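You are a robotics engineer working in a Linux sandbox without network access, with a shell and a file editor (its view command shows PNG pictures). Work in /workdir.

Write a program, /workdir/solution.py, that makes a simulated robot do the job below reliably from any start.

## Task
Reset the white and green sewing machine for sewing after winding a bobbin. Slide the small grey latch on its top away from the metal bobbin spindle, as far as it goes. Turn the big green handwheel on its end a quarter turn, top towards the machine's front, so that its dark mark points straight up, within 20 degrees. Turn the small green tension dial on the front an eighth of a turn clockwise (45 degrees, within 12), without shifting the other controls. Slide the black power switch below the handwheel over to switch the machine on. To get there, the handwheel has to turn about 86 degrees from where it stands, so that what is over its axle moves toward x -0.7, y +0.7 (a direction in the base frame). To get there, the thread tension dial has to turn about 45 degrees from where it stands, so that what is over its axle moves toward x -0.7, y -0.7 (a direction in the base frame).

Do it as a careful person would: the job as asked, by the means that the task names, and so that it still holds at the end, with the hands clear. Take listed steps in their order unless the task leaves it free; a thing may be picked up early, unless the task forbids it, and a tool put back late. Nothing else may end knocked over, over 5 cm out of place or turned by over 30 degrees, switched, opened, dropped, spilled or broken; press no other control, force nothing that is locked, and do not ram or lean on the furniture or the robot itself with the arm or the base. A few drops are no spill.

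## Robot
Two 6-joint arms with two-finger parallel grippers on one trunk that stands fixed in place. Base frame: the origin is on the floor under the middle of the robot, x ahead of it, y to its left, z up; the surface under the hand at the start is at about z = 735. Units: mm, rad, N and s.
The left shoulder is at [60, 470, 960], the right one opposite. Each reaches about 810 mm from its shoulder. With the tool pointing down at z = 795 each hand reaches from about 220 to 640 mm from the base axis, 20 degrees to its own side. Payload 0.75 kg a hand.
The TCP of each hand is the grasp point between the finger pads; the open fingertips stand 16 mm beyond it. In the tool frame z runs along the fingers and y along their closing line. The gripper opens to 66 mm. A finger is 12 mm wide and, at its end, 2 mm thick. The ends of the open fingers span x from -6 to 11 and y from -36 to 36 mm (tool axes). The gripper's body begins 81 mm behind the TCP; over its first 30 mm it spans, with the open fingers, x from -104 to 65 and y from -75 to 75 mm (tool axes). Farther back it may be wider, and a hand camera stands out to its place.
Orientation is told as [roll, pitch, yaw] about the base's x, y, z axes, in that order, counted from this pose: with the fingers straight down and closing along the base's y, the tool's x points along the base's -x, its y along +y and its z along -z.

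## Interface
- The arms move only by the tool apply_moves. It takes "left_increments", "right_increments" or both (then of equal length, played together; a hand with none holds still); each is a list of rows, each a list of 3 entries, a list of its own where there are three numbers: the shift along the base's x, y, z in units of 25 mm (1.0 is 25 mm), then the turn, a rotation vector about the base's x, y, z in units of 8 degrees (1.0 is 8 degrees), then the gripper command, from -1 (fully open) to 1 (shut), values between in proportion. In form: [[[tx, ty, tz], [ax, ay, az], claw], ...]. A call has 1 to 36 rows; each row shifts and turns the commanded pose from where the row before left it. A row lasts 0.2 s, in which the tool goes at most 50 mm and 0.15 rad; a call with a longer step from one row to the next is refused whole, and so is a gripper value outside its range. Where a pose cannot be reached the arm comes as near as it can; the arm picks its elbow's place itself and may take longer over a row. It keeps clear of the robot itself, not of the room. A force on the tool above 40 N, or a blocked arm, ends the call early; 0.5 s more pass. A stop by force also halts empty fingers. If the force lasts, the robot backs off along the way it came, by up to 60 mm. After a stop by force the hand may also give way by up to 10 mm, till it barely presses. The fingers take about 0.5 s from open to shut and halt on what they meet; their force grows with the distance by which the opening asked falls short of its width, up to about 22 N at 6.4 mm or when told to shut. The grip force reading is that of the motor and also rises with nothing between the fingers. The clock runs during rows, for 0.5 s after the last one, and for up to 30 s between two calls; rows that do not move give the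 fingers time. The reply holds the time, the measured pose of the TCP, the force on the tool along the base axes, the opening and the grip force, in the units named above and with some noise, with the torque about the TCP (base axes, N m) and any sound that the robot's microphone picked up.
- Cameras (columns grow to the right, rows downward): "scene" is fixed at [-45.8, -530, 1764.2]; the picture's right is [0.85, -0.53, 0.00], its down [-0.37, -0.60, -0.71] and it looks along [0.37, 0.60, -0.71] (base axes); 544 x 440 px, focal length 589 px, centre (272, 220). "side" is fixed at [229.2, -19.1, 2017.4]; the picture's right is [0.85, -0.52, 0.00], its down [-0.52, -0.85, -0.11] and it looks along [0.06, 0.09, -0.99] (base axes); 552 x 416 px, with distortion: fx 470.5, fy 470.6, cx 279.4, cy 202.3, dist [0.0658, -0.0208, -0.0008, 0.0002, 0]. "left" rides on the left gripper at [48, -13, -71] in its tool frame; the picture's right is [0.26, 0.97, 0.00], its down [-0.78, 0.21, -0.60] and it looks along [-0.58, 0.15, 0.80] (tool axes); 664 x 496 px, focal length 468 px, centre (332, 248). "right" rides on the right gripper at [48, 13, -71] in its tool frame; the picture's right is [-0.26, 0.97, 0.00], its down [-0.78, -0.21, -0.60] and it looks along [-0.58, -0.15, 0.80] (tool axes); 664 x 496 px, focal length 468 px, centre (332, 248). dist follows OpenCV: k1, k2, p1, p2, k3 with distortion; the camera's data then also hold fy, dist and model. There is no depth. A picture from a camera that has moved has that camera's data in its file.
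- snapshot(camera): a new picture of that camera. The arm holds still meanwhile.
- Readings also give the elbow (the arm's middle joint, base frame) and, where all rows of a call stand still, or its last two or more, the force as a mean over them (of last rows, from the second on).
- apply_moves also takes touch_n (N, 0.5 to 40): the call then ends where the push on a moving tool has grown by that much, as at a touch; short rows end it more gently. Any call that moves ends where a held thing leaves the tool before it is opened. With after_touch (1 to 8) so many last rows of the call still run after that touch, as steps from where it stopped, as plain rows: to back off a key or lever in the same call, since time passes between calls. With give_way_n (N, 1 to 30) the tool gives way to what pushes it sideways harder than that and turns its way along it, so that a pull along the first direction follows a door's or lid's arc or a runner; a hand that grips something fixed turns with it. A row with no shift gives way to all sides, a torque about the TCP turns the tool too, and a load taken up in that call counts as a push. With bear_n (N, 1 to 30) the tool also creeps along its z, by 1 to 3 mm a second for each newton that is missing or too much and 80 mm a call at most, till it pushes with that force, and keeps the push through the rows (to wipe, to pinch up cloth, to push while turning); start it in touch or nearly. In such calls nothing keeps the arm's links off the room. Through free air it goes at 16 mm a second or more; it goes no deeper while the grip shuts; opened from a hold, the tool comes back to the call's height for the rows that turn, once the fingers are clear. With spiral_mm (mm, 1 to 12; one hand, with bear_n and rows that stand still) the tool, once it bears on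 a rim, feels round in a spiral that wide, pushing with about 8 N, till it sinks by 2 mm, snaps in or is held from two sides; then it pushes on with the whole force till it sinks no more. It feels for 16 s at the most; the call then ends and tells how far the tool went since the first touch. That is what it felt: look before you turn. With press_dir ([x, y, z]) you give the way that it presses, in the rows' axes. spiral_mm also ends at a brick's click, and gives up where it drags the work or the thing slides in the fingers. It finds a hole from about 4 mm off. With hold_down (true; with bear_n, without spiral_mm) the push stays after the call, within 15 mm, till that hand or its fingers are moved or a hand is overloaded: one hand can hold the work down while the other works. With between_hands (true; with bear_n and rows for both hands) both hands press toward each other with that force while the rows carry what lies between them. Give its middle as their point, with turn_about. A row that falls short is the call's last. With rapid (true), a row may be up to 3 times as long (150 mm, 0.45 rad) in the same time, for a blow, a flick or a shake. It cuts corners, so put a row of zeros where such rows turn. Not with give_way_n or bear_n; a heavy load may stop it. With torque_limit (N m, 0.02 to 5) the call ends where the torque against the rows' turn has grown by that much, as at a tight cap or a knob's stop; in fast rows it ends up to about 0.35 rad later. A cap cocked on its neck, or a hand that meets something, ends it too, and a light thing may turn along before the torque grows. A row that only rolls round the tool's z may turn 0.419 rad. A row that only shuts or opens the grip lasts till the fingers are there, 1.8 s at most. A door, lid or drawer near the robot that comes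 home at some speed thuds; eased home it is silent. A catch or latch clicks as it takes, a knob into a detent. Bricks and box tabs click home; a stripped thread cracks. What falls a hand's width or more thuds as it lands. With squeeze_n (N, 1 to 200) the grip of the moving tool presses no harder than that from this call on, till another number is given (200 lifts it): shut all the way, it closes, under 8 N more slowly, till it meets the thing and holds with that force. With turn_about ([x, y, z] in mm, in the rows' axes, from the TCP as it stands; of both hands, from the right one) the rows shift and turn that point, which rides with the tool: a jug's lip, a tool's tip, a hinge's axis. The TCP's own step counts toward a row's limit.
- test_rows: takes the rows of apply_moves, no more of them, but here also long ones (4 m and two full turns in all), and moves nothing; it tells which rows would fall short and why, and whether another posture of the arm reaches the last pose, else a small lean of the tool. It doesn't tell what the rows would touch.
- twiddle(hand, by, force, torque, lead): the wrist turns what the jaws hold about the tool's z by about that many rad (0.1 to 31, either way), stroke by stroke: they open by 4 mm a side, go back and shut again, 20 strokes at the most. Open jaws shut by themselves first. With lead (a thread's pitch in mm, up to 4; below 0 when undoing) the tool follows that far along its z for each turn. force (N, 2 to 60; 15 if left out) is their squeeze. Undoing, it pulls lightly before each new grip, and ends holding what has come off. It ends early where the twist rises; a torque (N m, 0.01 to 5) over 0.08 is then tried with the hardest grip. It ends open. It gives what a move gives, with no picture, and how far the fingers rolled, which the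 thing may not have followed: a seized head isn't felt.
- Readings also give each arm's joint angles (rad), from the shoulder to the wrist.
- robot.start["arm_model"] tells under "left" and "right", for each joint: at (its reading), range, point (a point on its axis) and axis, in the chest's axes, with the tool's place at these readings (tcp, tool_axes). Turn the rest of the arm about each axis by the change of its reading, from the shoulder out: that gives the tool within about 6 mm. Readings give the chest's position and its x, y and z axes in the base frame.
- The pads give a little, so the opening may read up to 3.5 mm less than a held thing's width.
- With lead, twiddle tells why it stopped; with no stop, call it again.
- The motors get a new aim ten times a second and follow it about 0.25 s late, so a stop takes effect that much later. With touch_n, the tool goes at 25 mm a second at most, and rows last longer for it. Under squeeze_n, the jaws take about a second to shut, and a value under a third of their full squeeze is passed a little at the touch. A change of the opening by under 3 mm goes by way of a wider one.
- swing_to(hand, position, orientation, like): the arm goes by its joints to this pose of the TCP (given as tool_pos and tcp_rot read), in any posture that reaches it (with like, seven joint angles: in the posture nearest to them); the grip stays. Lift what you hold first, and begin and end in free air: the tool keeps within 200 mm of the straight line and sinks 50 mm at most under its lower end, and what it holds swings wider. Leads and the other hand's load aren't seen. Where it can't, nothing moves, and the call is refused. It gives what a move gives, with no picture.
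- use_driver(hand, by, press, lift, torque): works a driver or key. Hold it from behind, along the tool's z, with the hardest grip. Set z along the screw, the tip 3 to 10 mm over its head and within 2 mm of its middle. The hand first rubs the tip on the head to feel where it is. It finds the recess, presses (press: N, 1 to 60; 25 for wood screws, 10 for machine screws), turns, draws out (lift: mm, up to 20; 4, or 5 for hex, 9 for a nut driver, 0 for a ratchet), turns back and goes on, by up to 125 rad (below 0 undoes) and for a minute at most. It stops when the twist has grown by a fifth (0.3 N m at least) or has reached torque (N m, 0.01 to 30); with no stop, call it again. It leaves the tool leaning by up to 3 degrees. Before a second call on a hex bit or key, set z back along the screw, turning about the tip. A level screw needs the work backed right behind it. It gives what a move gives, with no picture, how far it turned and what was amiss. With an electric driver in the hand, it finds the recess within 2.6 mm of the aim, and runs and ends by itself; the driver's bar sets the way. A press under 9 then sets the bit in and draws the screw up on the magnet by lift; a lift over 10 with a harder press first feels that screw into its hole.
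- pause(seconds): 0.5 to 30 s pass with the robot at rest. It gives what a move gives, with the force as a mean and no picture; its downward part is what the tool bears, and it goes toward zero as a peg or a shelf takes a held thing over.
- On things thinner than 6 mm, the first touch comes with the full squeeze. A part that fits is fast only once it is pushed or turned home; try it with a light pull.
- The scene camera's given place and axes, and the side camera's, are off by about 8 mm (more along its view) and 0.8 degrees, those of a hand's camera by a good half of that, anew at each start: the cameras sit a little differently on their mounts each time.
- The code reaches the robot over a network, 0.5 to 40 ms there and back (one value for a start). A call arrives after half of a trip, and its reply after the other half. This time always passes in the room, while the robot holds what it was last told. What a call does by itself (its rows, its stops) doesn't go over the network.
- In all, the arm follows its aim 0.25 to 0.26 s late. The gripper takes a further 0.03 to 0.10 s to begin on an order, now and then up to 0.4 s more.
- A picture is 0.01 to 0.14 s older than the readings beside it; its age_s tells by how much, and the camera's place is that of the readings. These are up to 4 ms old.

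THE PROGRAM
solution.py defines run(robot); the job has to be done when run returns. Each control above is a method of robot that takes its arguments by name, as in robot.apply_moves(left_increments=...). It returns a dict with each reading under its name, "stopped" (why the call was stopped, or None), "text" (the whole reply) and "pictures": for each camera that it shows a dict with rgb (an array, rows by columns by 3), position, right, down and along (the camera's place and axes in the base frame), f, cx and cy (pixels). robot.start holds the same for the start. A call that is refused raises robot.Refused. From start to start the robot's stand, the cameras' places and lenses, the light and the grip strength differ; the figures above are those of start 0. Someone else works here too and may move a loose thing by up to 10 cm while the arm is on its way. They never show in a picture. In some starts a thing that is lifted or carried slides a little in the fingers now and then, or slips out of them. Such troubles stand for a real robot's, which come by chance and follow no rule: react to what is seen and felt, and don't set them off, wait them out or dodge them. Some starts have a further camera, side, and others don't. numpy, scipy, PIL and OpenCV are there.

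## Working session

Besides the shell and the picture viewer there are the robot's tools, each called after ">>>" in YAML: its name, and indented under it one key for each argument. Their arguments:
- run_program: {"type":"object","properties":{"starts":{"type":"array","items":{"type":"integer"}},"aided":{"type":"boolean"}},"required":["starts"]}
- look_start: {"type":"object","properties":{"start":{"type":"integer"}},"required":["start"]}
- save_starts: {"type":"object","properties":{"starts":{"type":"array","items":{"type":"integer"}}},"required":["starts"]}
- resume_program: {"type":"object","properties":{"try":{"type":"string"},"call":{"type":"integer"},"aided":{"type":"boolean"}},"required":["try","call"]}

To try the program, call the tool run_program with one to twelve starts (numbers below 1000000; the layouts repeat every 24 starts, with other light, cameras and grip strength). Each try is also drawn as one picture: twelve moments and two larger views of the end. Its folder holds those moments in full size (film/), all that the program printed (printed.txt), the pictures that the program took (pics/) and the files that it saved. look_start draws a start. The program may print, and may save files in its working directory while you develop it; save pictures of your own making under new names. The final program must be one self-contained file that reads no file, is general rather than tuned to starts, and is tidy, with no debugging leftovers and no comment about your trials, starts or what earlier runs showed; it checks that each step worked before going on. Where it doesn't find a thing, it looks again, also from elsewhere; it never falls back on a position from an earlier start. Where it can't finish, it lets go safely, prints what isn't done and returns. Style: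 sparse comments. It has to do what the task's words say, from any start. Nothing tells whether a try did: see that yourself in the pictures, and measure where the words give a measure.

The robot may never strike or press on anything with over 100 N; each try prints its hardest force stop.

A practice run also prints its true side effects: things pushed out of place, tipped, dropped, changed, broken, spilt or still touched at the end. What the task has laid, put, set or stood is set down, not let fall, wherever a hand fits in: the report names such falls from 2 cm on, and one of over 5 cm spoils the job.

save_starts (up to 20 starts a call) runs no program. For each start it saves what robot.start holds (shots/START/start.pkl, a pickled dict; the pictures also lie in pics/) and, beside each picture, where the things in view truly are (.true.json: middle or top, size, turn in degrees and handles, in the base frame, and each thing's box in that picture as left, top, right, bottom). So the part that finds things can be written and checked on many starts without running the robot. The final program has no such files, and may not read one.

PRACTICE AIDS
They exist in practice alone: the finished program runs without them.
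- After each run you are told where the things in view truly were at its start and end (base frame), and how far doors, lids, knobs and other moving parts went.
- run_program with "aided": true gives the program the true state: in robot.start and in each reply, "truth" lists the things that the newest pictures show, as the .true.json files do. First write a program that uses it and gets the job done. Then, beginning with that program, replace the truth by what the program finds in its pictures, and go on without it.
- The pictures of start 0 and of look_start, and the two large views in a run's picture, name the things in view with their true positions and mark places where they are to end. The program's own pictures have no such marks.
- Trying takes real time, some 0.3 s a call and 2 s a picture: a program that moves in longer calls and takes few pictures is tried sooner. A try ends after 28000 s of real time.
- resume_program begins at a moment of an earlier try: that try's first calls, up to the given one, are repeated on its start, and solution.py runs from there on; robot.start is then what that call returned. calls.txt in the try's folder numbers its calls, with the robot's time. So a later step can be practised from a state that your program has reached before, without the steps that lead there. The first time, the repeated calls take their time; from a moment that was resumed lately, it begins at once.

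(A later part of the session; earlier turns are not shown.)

>>> run_program:
  starts: [100,101,102,103,104,105,106,107,108,109,110,111]

```text
start 100: the program ran to its end; ended at 141 s after 126 calls; force stops 0; side effects: none; picture: runs/017_start100/film.png
truly, at the start (base frame, mm): bobbin winder latch middle [536.0, 6.0, 1027.0], slid to 7.0 (shut 0.0, open 7.0); handwheel middle [512.0, -19.0, 957.0], turned to 273.7 degrees (shut 0.0, open 360.0); thread tension dial middle [671.0, 230.0, 961.0], turned to -0.0 degrees (shut -120.0, open 120.0); sewing machine power switch middle [500.0, 6.0, 821.0], slid to -0.0 (shut 0.0, open 10.0); speed slider middle [562.0, 118.0, 814.0], slid to 0.0 (shut 0.0, open 58.0)
truly, at the end (base frame, mm): bobbin winder latch middle [531.0, 1.0, 1027.0], slid to 0.0 (shut 0.0, open 7.0); handwheel middle [512.0, -19.0, 957.0], turned to 361.2 degrees (shut 0.0, open 360.0); thread tension dial middle [671.0, 230.0, 961.0], turned to 44.8 degrees (shut -120.0, open 120.0); sewing machine power switch middle [500.0, 6.0, 831.0], slid to 10.0 (shut 0.0, open 10.0); speed slider middle [562.0, 118.0, 814.0], slid to 0.0 (shut 0.0, open 58.0); embroidery hoop middle [483.0, -506.0, 739.0], turned 55.0 degrees
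truly, parts that move: bobbin winder latch slides from 0 (shut) to 7 (open) mm: 7 at the start, -0 to 7 on the way, 0 at the end; handwheel turns from 0 (shut) to 360 (open) degrees: 273.7 at the start, 273.7 to 361.7 on the way, 361.2 at the end; thread tension dial turns from -120 (shut) to 120 (open) degrees: -0 at the start, -0 to 44.8 on the way, 44.8 at the end; sewing machine power switch slides from 0 (shut) to 10 (open) mm: -0 at the start, -0 to 10 on the way, 10 at the end; speed slider slides from 0 (shut) to 58 (open) mm: 0 at the start, 0 to 0 on the way, 0 at the end; bobbin winder shaft turns from 0 (shut) to 360 (open) degrees: -0 at the start, -0 to -0 on the way, -0 at the end; needle up-down key slides from 0 (shut) to 2 (open) mm: -0 at the start, -0 to -0 on the way, -0 at the end; start key slides from 0 (shut) to 2 (open) mm: -0 at the start, -0 to -0 on the way, -0 at the end
All four controls are set.

start 101: the program ran to its end; ended at 139 s after 126 calls; force stops 0; side effects: none; picture: runs/017_start101/film.png
truly, at the start (base frame, mm): bobbin winder latch middle [501.0, -30.0, 1027.0], slid to 7.0 (shut 0.0, open 7.0); handwheel middle [476.0, -54.0, 957.0], turned to 273.7 degrees (shut 0.0, open 360.0); thread tension dial middle [636.0, 194.0, 961.0], turned to -0.0 degrees (shut -120.0, open 120.0); sewing machine power switch middle [465.0, -29.0, 821.0], slid to -0.0 (shut 0.0, open 10.0); speed slider middle [527.0, 83.0, 814.0], slid to 0.0 (shut 0.0, open 58.0)
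truly, at the end (base frame, mm): bobbin winder latch middle [496.0, -35.0, 1027.0], slid to 0.0 (shut 0.0, open 7.0); handwheel middle [476.0, -54.0, 957.0], turned to 359.3 degrees (shut 0.0, open 360.0); thread tension dial middle [636.0, 194.0, 961.0], turned to 44.6 degrees (shut -120.0, open 120.0); sewing machine power switch middle [465.0, -29.0, 831.0], slid to 10.0 (shut 0.0, open 10.0); speed slider middle [527.0, 83.0, 814.0], slid to 0.0 (shut 0.0, open 58.0); embroidery hoop middle [448.0, -541.0, 739.0], turned 55.0 degrees
truly, parts that move: bobbin winder latch slides from 0 (shut) to 7 (open) mm: 7 at the start, -0 to 7 on the way, 0 at the end; handwheel turns from 0 (shut) to 360 (open) degrees: 273.7 at the start, 273.7 to 360.6 on the way, 359.3 at the end; thread tension dial turns from -120 (shut) to 120 (open) degrees: -0 at the start, -0 to 44.6 on the way, 44.6 at the end; sewing machine power switch slides from 0 (shut) to 10 (open) mm: -0 at the start, -0 to 10 on the way, 10 at the end; speed slider slides from 0 (shut) to 58 (open) mm: 0 at the start, 0 to 0 on the way, 0 at the end; bobbin winder shaft turns from 0 (shut) to 360 (open) degrees: -0 at the start, -0 to -0 on the way, -0 at the end; dot stitch key slides from 0 (shut) to 2 (open) mm: -0 at the start, -0 to -0 on the way, -0 at the end; needle bar slides from 0 (shut) to 24 (open) mm: -0 at the start, -0 to -0 on the way, -0 at the end
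All four controls are set.

start 102: the program ran to its end; ended at 145 s after 129 calls; force stops 0; side effects: none; picture: runs/017_start102/film.png
truly, at the start (base frame, mm): bobbin winder latch middle [430.0, -30.0, 1027.0], slid to 7.0 (shut 0.0, open 7.0); handwheel middle [405.0, -54.0, 957.0], turned to 273.7 degrees (shut 0.0, open 360.0); thread tension dial middle [565.0, 194.0, 961.0], turned to -0.0 degrees (shut -120.0, open 120.0); sewing machine power switch middle [394.0, -29.0, 821.0], slid to -0.0 (shut 0.0, open 10.0); speed slider middle [456.0, 83.0, 814.0], slid to 0.0 (shut 0.0, open 58.0); embroidery hoop middle [377.0, -541.0, 739.0], turned 55.0 degrees; bobbin middle [417.0, -375.0, 741.0], turned -45.0 degrees; bobbin middle [441.0, -415.0, 741.0], turned -45.0 degrees
truly, at the end (base frame, mm): bobbin winder latch middle [425.0, -35.0, 1027.0], slid to 0.0 (shut 0.0, open 7.0); handwheel middle [405.0, -54.0, 957.0], turned to 360.2 degrees (shut 0.0, open 360.0); thread tension dial middle [565.0, 194.0, 961.0], turned to 45.1 degrees (shut -120.0, open 120.0); sewing machine power switch middle [394.0, -29.0, 831.0], slid to 10.0 (shut 0.0, open 10.0); speed slider middle [456.0, 83.0, 814.0], slid to 0.0 (shut 0.0, open 58.0); embroidery hoop middle [377.0, -541.0, 739.0], turned 55.0 degrees; bobbin middle [417.0, -375.0, 741.0], turned -45.0 degrees; bobbin middle [441.0, -415.0, 741.0], turned -45.0 degrees; needle up-down key middle [612.0, 232.0, 948.0], slid to -0.0 (shut 0.0, open 2.0); bobbin middle [481.0, -438.0, 741.0], turned -45.0 degrees; start key middle [633.0, 254.0, 948.0], slid to -0.0 (shut 0.0, open 2.0)
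truly, parts that move: bobbin winder latch slides from 0 (shut) to 7 (open) mm: 7 at the start, -0 to 7 on the way, 0 at the end; handwheel turns from 0 (shut) to 360 (open) degrees: 273.7 at the start, 273.7 to 360.2 on the way, 360.2 at the end; thread tension dial turns from -120 (shut) to 120 (open) degrees: -0 at the start, -0 to 45.1 on the way, 45.1 at the end; sewing machine power switch slides from 0 (shut) to 10 (open) mm: -0 at the start, -0 to 10 on the way, 10 at the end; speed slider slides from 0 (shut) to 58 (open) mm: 0 at the start, 0 to 0 on the way, 0 at the end; bobbin winder shaft turns from 0 (shut) to 360 (open) degrees: -0 at the start, -0 to -0 on the way, -0 at the end; start key slides from 0 (shut) to 2 (open) mm: -0 at the start, -0 to -0 on the way, -0 at the end; dot stitch key slides from 0 (shut) to 2 (open) mm: -0 at the start, -0 to -0 on the way, -0 at the end
All four controls are set.

start 103: the program ran to its end; ended at 156 s after 142 calls; force stops 0; side effects: none; picture: runs/017_start103/film.png
truly, at the start (base frame, mm): bobbin winder latch middle [536.0, 6.0, 1027.0], slid to 7.0 (shut 0.0, open 7.0); handwheel middle [512.0, -19.0, 957.0], turned to 273.7 degrees (shut 0.0, open 360.0); thread tension dial middle [671.0, 230.0, 961.0], turned to -0.0 degrees (shut -120.0, open 120.0); sewing machine power switch middle [500.0, 6.0, 821.0], slid to -0.0 (shut 0.0, open 10.0); speed slider middle [562.0, 118.0, 814.0], slid to 0.0 (shut 0.0, open 58.0)
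truly, at the end (base frame, mm): bobbin winder latch middle [531.0, 1.0, 1027.0], slid to 0.0 (shut 0.0, open 7.0); handwheel middle [512.0, -19.0, 957.0], turned to 359.5 degrees (shut 0.0, open 360.0); thread tension dial middle [671.0, 230.0, 961.0], turned to 44.7 degrees (shut -120.0, open 120.0); sewing machine power switch middle [500.0, 6.0, 831.0], slid to 10.0 (shut 0.0, open 10.0); speed slider middle [562.0, 118.0, 814.0], slid to 0.0 (shut 0.0, open 58.0); embroidery hoop middle [483.0, -506.0, 739.0], turned 55.0 degrees
truly, parts that move: bobbin winder latch slides from 0 (shut) to 7 (open) mm: 7 at the start, -0.1 to 7 on the way, 0 at the end; handwheel turns from 0 (shut) to 360 (open) degrees: 273.7 at the start, 273.7 to 360.6 on the way, 359.5 at the end; thread tension dial turns from -120 (shut) to 120 (open) degrees: -0 at the start, -0 to 44.7 on the way, 44.7 at the end; sewing machine power switch slides from 0 (shut) to 10 (open) mm: -0 at the start, -0 to 10 on the way, 10 at the end; speed slider slides from 0 (shut) to 58 (open) mm: 0 at the start, 0 to 0 on the way, 0 at the end; bobbin winder shaft turns from 0 (shut) to 360 (open) degrees: -0 at the start, -0 to -0 on the way, 0 at the end; dot stitch key slides from 0 (shut) to 2 (open) mm: -0 at the start, -0 to -0 on the way, -0 at the end; button stitch key slides from 0 (shut) to 2 (open) mm: -0 at the start, -0 to -0 on the way, -0 at the end
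All four controls are set.

start 104: the program ran to its end; ended at 136 s after 122 calls; force stops 0; side effects: none; picture: runs/017_start104/film.png
truly, at the start (base frame, mm): bobbin winder latch middle [501.0, -30.0, 1027.0], slid to 7.0 (shut 0.0, open 7.0); handwheel middle [476.0, -54.0, 957.0], turned to 273.7 degrees (shut 0.0, open 360.0); thread tension dial middle [636.0, 194.0, 961.0], turned to -0.0 degrees (shut -120.0, open 120.0); sewing machine power switch middle [465.0, -29.0, 821.0], slid to -0.0 (shut 0.0, open 10.0); speed slider middle [527.0, 83.0, 814.0], slid to 0.0 (shut 0.0, open 58.0)
truly, at the end (base frame, mm): bobbin winder latch middle [496.0, -35.0, 1027.0], slid to 0.0 (shut 0.0, open 7.0); handwheel middle [476.0, -54.0, 957.0], turned to 355.8 degrees (shut 0.0, open 360.0); thread tension dial middle [636.0, 194.0, 961.0], turned to 43.9 degrees (shut -120.0, open 120.0); sewing machine power switch middle [465.0, -29.0, 831.0], slid to 10.0 (shut 0.0, open 10.0); speed slider middle [527.0, 83.0, 814.0], slid to 0.0 (shut 0.0, open 58.0); embroidery hoop middle [448.0, -541.0, 739.0], turned 55.0 degrees
truly, parts that move: bobbin winder latch slides from 0 (shut) to 7 (open) mm: 7 at the start, -0 to 7 on the way, 0 at the end; handwheel turns from 0 (shut) to 360 (open) degrees: 273.7 at the start, 273.7 to 355.8 on the way, 355.8 at the end; thread tension dial turns from -120 (shut) to 120 (open) degrees: -0 at the start, -0.3 to 43.9 on the way, 43.9 at the end; sewing machine power switch slides from 0 (shut) to 10 (open) mm: -0 at the start, -0 to 10 on the way, 10 at the end; speed slider slides from 0 (shut) to 58 (open) mm: 0 at the start, 0 to 0 on the way, 0 at the end; bobbin winder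 shaft turns from 0 (shut) to 360 (open) degrees: -0 at the start, -0 to -0 on the way, -0 at the end; dot stitch key slides from 0 (shut) to 2 (open) mm: -0 at the start, -0 to -0 on the way, -0 at the end; button stitch key slides from 0 (shut) to 2 (open) mm: -0 at the start, -0 to -0 on the way, -0 at the end
All four controls are set.

start 105: the program ran to its end; ended at 136 s after 122 calls; force stops 0; side effects: none; picture: runs/017_start105/film.png
truly, at the start (base frame, mm): bobbin winder latch middle [430.0, -30.0, 1027.0], slid to 7.0 (shut 0.0, open 7.0); handwheel middle [405.0, -54.0, 957.0], turned to 273.7 degrees (shut 0.0, open 360.0); thread tension dial middle [565.0, 194.0, 961.0], turned to -0.0 degrees (shut -120.0, open 120.0); sewing machine power switch middle [394.0, -29.0, 821.0], slid to -0.0 (shut 0.0, open 10.0); speed slider middle [456.0, 83.0, 814.0], slid to 0.0 (shut 0.0, open 58.0); embroidery hoop middle [377.0, -541.0, 739.0], turned 55.0 degrees; bobbin middle [441.0, -415.0, 741.0], turned -45.0 degrees; bobbin middle [417.0, -375.0, 741.0], turned -45.0 degrees; start key middle [633.0, 253.0, 948.0], slid to -0.0 (shut 0.0, open 2.0)
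truly, at the end (base frame, mm): bobbin winder latch middle [425.0, -35.0, 1027.0], slid to 0.0 (shut 0.0, open 7.0); handwheel middle [405.0, -54.0, 957.0], turned to 359.0 degrees (shut 0.0, open 360.0); thread tension dial middle [565.0, 194.0, 961.0], turned to 45.3 degrees (shut -120.0, open 120.0); sewing machine power switch middle [394.0, -29.0, 831.0], slid to 10.0 (shut 0.0, open 10.0); speed slider middle [456.0, 83.0, 814.0], slid to 0.0 (shut 0.0, open 58.0); embroidery hoop middle [377.0, -541.0, 739.0], turned 55.0 degrees; bobbin middle [441.0, -415.0, 741.0], turned -45.0 degrees; bobbin middle [417.0, -375.0, 741.0], turned -45.0 degrees; needle up-down key middle [612.0, 232.0, 948.0], slid to -0.0 (shut 0.0, open 2.0); start key middle [633.0, 253.0, 948.0], slid to -0.0 (shut 0.0, open 2.0); bobbin middle [481.0, -438.0, 741.0], turned -45.0 degrees
truly, parts that move: bobbin winder latch slides from 0 (shut) to 7 (open) mm: 7 at the start, -0 to 7 on the way, 0 at the end; handwheel turns from 0 (shut) to 360 (open) degrees: 273.7 at the start, 273.7 to 359 on the way, 359 at the end; thread tension dial turns from -120 (shut) to 120 (open) degrees: -0 at the start, -0 to 45.3 on the way, 45.3 at the end; sewing machine power switch slides from 0 (shut) to 10 (open) mm: -0 at the start, -0 to 10 on the way, 10 at the end; speed slider slides from 0 (shut) to 58 (open) mm: 0 at the start, 0 to 0 on the way, 0 at the end; start key slides from 0 (shut) to 2 (open) mm: -0 at the start, -0 to -0 on the way, -0 at the end; bobbin winder shaft turns from 0 (shut) to 360 (open) degrees: -0 at the start, -0 to -0 on the way, -0 at the end; dot stitch key slides from 0 (shut) to 2 (open) mm: -0 at the start, -0 to -0 on the way, -0 at the end
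All four controls are set.

start 106: the program ran to its end; ended at 136 s after 126 calls; force stops 0; side effects: none; picture: runs/017_start106/film.png
truly, at the start (base frame, mm): bobbin winder latch middle [536.0, 6.0, 1027.0], slid to 7.0 (shut 0.0, open 7.0); handwheel middle [512.0, -19.0, 957.0], turned to 273.7 degrees (shut 0.0, open 360.0); thread tension dial middle [671.0, 230.0, 961.0], turned to -0.0 degrees (shut -120.0, open 120.0); sewing machine power switch middle [500.0, 6.0, 821.0], slid to -0.0 (shut 0.0, open 10.0); speed slider middle [562.0, 118.0, 814.0], slid to 0.0 (shut 0.0, open 58.0)
truly, at the end (base frame, mm): bobbin winder latch middle [531.0, 1.0, 1027.0], slid to 0.0 (shut 0.0, open 7.0); handwheel middle [512.0, -19.0, 957.0], turned to 360.5 degrees (shut 0.0, open 360.0); thread tension dial middle [671.0, 230.0, 961.0], turned to 43.9 degrees (shut -120.0, open 120.0); sewing machine power switch middle [500.0, 6.0, 831.0], slid to 10.0 (shut 0.0, open 10.0); speed slider middle [562.0, 118.0, 814.0], slid to 0.0 (shut 0.0, open 58.0); embroidery hoop middle [483.0, -506.0, 739.0], turned 55.0 degrees
truly, parts that move: bobbin winder latch slides from 0 (shut) to 7 (open) mm: 7 at the start, -0 to 7 on the way, 0 at the end; handwheel turns from 0 (shut) to 360 (open) degrees: 273.7 at the start, 273.7 to 360.5 on the way, 360.5 at the end; thread tension dial turns from -120 (shut) to 120 (open) degrees: -0 at the start, -0.5 to 43.9 on the way, 43.9 at the end; sewing machine power switch slides from 0 (shut) to 10 (open) mm: -0 at the start, -0 to 10 on the way, 10 at the end; speed slider slides from 0 (shut) to 58 (open) mm: 0 at the start, 0 to 0 on the way, 0 at the end; bobbin winder shaft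 turns from 0 (shut) to 360 (open) degrees: -0 at the start, -0 to -0 on the way, -0 at the end; needle up-down key slides from 0 (shut) to 2 (open) mm: -0 at the start, -0 to -0 on the way, -0 at the end; start key slides from 0 (shut) to 2 (open) mm: -0 at the start, -0 to -0 on the way, -0 at the end
All four controls are set.

start 107: the program ran to its end; ended at 143 s after 128 calls; force stops 0; side effects: none; picture: runs/017_start107/film.png
truly, at the start (base frame, mm): bobbin winder latch middle [430.0, -30.0, 1027.0], slid to 7.0 (shut 0.0, open 7.0); handwheel middle [405.0, -54.0, 957.0], turned to 273.7 degrees (shut 0.0, open 360.0); thread tension dial middle [565.0, 194.0, 961.0], turned to -0.0 degrees (shut -120.0, open 120.0); sewing machine power switch middle [394.0, -29.0, 821.0], slid to -0.0 (shut 0.0, open 10.0); speed slider middle [456.0, 83.0, 814.0], slid to 0.0 (shut 0.0, open 58.0); embroidery hoop middle [377.0, -541.0, 739.0], turned 55.0 degrees; needle up-down key middle [612.0, 232.0, 948.0], slid to -0.0 (shut 0.0, open 2.0); bobbin middle [441.0, -415.0, 741.0], turned -45.0 degrees; bobbin middle [417.0, -375.0, 741.0], turned -45.0 degrees; start key middle [633.0, 253.0, 948.0], slid to -0.0 (shut 0.0, open 2.0)
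truly, at the end (base frame, mm): bobbin winder latch middle [425.0, -35.0, 1027.0], slid to 0.0 (shut 0.0, open 7.0); handwheel middle [405.0, -54.0, 957.0], turned to 359.2 degrees (shut 0.0, open 360.0); thread tension dial middle [565.0, 194.0, 961.0], turned to 44.6 degrees (shut -120.0, open 120.0); sewing machine power switch middle [394.0, -29.0, 831.0], slid to 10.0 (shut 0.0, open 10.0); speed slider middle [456.0, 83.0, 814.0], slid to 0.0 (shut 0.0, open 58.0); embroidery hoop middle [377.0, -541.0, 739.0], turned 55.0 degrees; bobbin middle [441.0, -415.0, 741.0], turned -45.0 degrees; bobbin middle [417.0, -375.0, 741.0], turned -45.0 degrees; needle up-down key middle [612.0, 232.0, 948.0], slid to -0.0 (shut 0.0, open 2.0); start key middle [633.0, 254.0, 948.0], slid to -0.0 (shut 0.0, open 2.0); bobbin middle [481.0, -438.0, 741.0], turned -45.0 degrees
truly, parts that move: bobbin winder latch slides from 0 (shut) to 7 (open) mm: 7 at the start, -0 to 7 on the way, 0 at the end; handwheel turns from 0 (shut) to 360 (open) degrees: 273.7 at the start, 273.4 to 359.9 on the way, 359.2 at the end; thread tension dial turns from -120 (shut) to 120 (open) degrees: -0 at the start, -0 to 44.6 on the way, 44.6 at the end; sewing machine power switch slides from 0 (shut) to 10 (open) mm: -0 at the start, -0 to 10 on the way, 10 at the end; speed slider slides from 0 (shut) to 58 (open) mm: 0 at the start, 0 to 0 on the way, 0 at the end; needle up-down key slides from 0 (shut) to 2 (open) mm: -0 at the start, -0 to -0 on the way, -0 at the end; start key slides from 0 (shut) to 2 (open) mm: -0 at the start, -0 to -0 on the way, -0 at the end; bobbin winder shaft turns from 0 (shut) to 360 (open) degrees: -0 at the start, -0 to -0 on the way, -0 at the end
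All four controls are set.

start 108: the program ran to its end; ended at 150 s after 134 calls; force stops 0; side effects: none; picture: runs/017_start108/film.png
truly, at the start (base frame, mm): bobbin winder latch middle [430.0, -30.0, 1027.0], slid to 7.0 (shut 0.0, open 7.0); handwheel middle [405.0, -54.0, 957.0], turned to 273.7 degrees (shut 0.0, open 360.0); thread tension dial middle [565.0, 194.0, 961.0], turned to -0.0 degrees (shut -120.0, open 120.0); sewing machine power switch middle [394.0, -29.0, 821.0], slid to -0.0 (shut 0.0, open 10.0); speed slider middle [456.0, 83.0, 814.0], slid to 0.0 (shut 0.0, open 58.0); embroidery hoop middle [377.0, -541.0, 739.0], turned 55.0 degrees; needle up-down key middle [612.0, 232.0, 948.0], slid to -0.0 (shut 0.0, open 2.0); bobbin middle [441.0, -415.0, 741.0], turned -45.0 degrees; bobbin middle [417.0, -375.0, 741.0], turned -45.0 degrees; start key middle [633.0, 253.0, 948.0], slid to -0.0 (shut 0.0, open 2.0)
truly, at the end (base frame, mm): bobbin winder latch middle [425.0, -35.0, 1027.0], slid to 0.0 (shut 0.0, open 7.0); handwheel middle [405.0, -54.0, 957.0], turned to 360.0 degrees (shut 0.0, open 360.0); thread tension dial middle [565.0, 194.0, 961.0], turned to 42.5 degrees (shut -120.0, open 120.0); sewing machine power switch middle [394.0, -29.0, 831.0], slid to 10.0 (shut 0.0, open 10.0); speed slider middle [456.0, 83.0, 814.0], slid to 0.0 (shut 0.0, open 58.0); embroidery hoop middle [377.0, -541.0, 739.0], turned 55.0 degrees; bobbin middle [441.0, -415.0, 741.0], turned -45.0 degrees; bobbin middle [417.0, -375.0, 741.0], turned -45.0 degrees; needle up-down key middle [612.0, 232.0, 948.0], slid to -0.0 (shut 0.0, open 2.0); start key middle [633.0, 254.0, 948.0], slid to -0.0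 (shut 0.0, open 2.0); bobbin middle [481.0, -438.0, 741.0], turned -45.0 degrees
truly, parts that move: bobbin winder latch slides from 0 (shut) to 7 (open) mm: 7 at the start, -0 to 7 on the way, 0 at the end; handwheel turns from 0 (shut) to 360 (open) degrees: 273.7 at the start, 273.6 to 360 on the way, 360 at the end; thread tension dial turns from -120 (shut) to 120 (open) degrees: -0 at the start, -0 to 42.5 on the way, 42.5 at the end; sewing machine power switch slides from 0 (shut) to 10 (open) mm: -0 at the start, -0 to 10 on the way, 10 at the end; speed slider slides from 0 (shut) to 58 (open) mm: 0 at the start, 0 to 0 on the way, 0 at the end; needle up-down key slides from 0 (shut) to 2 (open) mm: -0 at the start, -0 to -0 on the way, -0 at the end; start key slides from 0 (shut) to 2 (open) mm: -0 at the start, -0 to -0 on the way, -0 at the end; bobbin winder shaft turns from 0 (shut) to 360 (open) degrees: -0 at the start, -0 to -0 on the way, -0 at the end
All four controls are set.

start 109: the program ran to its end; ended at 131 s after 116 calls; force stops 0; side effects: none; picture: runs/017_start109/film.png
truly, at the start (base frame, mm): bobbin winder latch middle [536.0, 6.0, 1027.0], slid to 7.0 (shut 0.0, open 7.0); handwheel middle [512.0, -19.0, 957.0], turned to 273.7 degrees (shut 0.0, open 360.0); thread tension dial middle [671.0, 230.0, 961.0], turned to -0.0 degrees (shut -120.0, open 120.0); sewing machine power switch middle [500.0, 6.0, 821.0], slid to -0.0 (shut 0.0, open 10.0); speed slider middle [562.0, 118.0, 814.0], slid to 0.0 (shut 0.0, open 58.0)
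truly, at the end (base frame, mm): bobbin winder latch middle [531.0, 1.0, 1027.0], slid to 0.0 (shut 0.0, open 7.0); handwheel middle [512.0, -19.0, 957.0], turned to 359.3 degrees (shut 0.0, open 360.0); thread tension dial middle [671.0, 230.0, 961.0], turned to 44.3 degrees (shut -120.0, open 120.0); sewing machine power switch middle [500.0, 6.0, 831.0], slid to 10.0 (shut 0.0, open 10.0); speed slider middle [562.0, 118.0, 814.0], slid to 0.0 (shut 0.0, open 58.0); embroidery hoop middle [483.0, -506.0, 739.0], turned 55.0 degrees
truly, parts that move: bobbin winder latch slides from 0 (shut) to 7 (open) mm: 7 at the start, -0 to 7 on the way, 0 at the end; handwheel turns from 0 (shut) to 360 (open) degrees: 273.7 at the start, 273.7 to 360.7 on the way, 359.3 at the end; thread tension dial turns from -120 (shut) to 120 (open) degrees: -0 at the start, -0.2 to 44.3 on the way, 44.3 at the end; sewing machine power switch slides from 0 (shut) to 10 (open) mm: -0 at the start, -0 to 10 on the way, 10 at the end; speed slider slides from 0 (shut) to 58 (open) mm: 0 at the start, 0 to 0 on the way, 0 at the end; bobbin winder shaft turns from 0 (shut) to 360 (open) degrees: -0 at the start, -0 to -0 on the way, 0 at the end; dot stitch key slides from 0 (shut) to 2 (open) mm: -0 at the start, -0 to -0 on the way, -0 at the end; needle up-down key slides from 0 (shut) to 2 (open) mm: -0 at the start, -0 to -0 on the way, -0 at the end
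All four controls are set.

start 110: the program ran to its end; ended at 141 s after 131 calls; force stops 0; side effects: none; picture: runs/017_start110/film.png
truly, at the start (base frame, mm): bobbin winder latch middle [501.0, -30.0, 1027.0], slid to 7.0 (shut 0.0, open 7.0); handwheel middle [476.0, -54.0, 957.0], turned to 273.7 degrees (shut 0.0, open 360.0); thread tension dial middle [636.0, 194.0, 961.0], turned to -0.0 degrees (shut -120.0, open 120.0); sewing machine power switch middle [465.0, -29.0, 821.0], slid to -0.0 (shut 0.0, open 10.0); speed slider middle [527.0, 83.0, 814.0], slid to 0.0 (shut 0.0, open 58.0)
truly, at the end (base frame, mm): bobbin winder latch middle [496.0, -35.0, 1027.0], slid to 0.0 (shut 0.0, open 7.0); handwheel middle [476.0, -54.0, 957.0], turned to 359.0 degrees (shut 0.0, open 360.0); thread tension dial middle [636.0, 194.0, 961.0], turned to 44.7 degrees (shut -120.0, open 120.0); sewing machine power switch middle [465.0, -29.0, 831.0], slid to 10.0 (shut 0.0, open 10.0); speed slider middle [527.0, 83.0, 814.0], slid to 0.0 (shut 0.0, open 58.0); embroidery hoop middle [448.0, -541.0, 739.0], turned 55.0 degrees
truly, parts that move: bobbin winder latch slides from 0 (shut) to 7 (open) mm: 7 at the start, -0 to 7 on the way, 0 at the end; handwheel turns from 0 (shut) to 360 (open) degrees: 273.7 at the start, 273.7 to 359 on the way, 359 at the end; thread tension dial turns from -120 (shut) to 120 (open) degrees: -0 at the start, -0 to 44.7 on the way, 44.7 at the end; sewing machine power switch slides from 0 (shut) to 10 (open) mm: -0 at the start, -0 to 10 on the way, 10 at the end; speed slider slides from 0 (shut) to 58 (open) mm: 0 at the start, 0 to 0 on the way, 0 at the end; bobbin winder shaft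 turns from 0 (shut) to 360 (open) degrees: -0 at the start, -0 to -0 on the way, 0 at the end; dot stitch key slides from 0 (shut) to 2 (open) mm: -0 at the start, -0 to -0 on the way, -0 at the end; button stitch key slides from 0 (shut) to 2 (open) mm: -0 at the start, -0 to -0 on the way, -0 at the end
All four controls are set.

start 111: the program ran to its end; ended at 138 s after 126 calls; force stops 0; side effects: none; picture: runs/017_start111/film.png
truly, at the start (base frame, mm): bobbin winder latch middle [430.0, -30.0, 1027.0], slid to 7.0 (shut 0.0, open 7.0); handwheel middle [405.0, -54.0, 957.0], turned to 273.7 degrees (shut 0.0, open 360.0); thread tension dial middle [565.0, 194.0, 961.0], turned to -0.0 degrees (shut -120.0, open 120.0); sewing machine power switch middle [394.0, -29.0, 821.0], slid to -0.0 (shut 0.0, open 10.0); speed slider middle [456.0, 83.0, 814.0], slid to 0.0 (shut 0.0, open 58.0); embroidery hoop middle [377.0, -541.0, 739.0], turned 55.0 degrees; bobbin middle [417.0, -375.0, 741.0], turned -45.0 degrees; bobbin middle [441.0, -415.0, 741.0], turned -45.0 degrees; needle up-down key middle [612.0, 232.0, 948.0], slid to -0.0 (shut 0.0, open 2.0); start key middle [633.0, 253.0, 948.0], slid to -0.0 (shut 0.0, open 2.0)
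truly, at the end (base frame, mm): bobbin winder latch middle [425.0, -35.0, 1027.0], slid to 0.0 (shut 0.0, open 7.0); handwheel middle [405.0, -54.0, 957.0], turned to 358.2 degrees (shut 0.0, open 360.0); thread tension dial middle [565.0, 194.0, 961.0], turned to 45.1 degrees (shut -120.0, open 120.0); sewing machine power switch middle [394.0, -29.0, 831.0], slid to 10.0 (shut 0.0, open 10.0); speed slider middle [456.0, 83.0, 814.0], slid to 0.0 (shut 0.0, open 58.0); embroidery hoop middle [377.0, -541.0, 739.0], turned 55.0 degrees; bobbin middle [417.0, -375.0, 741.0], turned -45.0 degrees; bobbin middle [441.0, -415.0, 741.0], turned -45.0 degrees; needle up-down key middle [612.0, 232.0, 948.0], slid to -0.0 (shut 0.0, open 2.0); start key middle [633.0, 253.0, 948.0], slid to -0.0 (shut 0.0, open 2.0); bobbin middle [481.0, -438.0, 741.0], turned -45.0 degrees
truly, parts that move: bobbin winder latch slides from 0 (shut) to 7 (open) mm: 7 at the start, -0 to 7 on the way, 0 at the end; handwheel turns from 0 (shut) to 360 (open) degrees: 273.7 at the start, 273.7 to 358.7 on the way, 358.2 at the end; thread tension dial turns from -120 (shut) to 120 (open) degrees: -0 at the start, -0 to 45.1 on the way, 45.1 at the end; sewing machine power switch slides from 0 (shut) to 10 (open) mm: -0 at the start, -0 to 10 on the way, 10 at the end; speed slider slides from 0 (shut) to 58 (open) mm: 0 at the start, 0 to 0 on the way, 0 at the end; needle up-down key slides from 0 (shut) to 2 (open) mm: -0 at the start, -0 to -0 on the way, -0 at the end; start key slides from 0 (shut) to 2 (open) mm: -0 at the start, -0 to -0 on the way, -0 at the end; bobbin winder shaft turns from 0 (shut) to 360 (open) degrees: -0 at the start, -0 to -0 on the way, 0 at the end
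All four controls are set.
```

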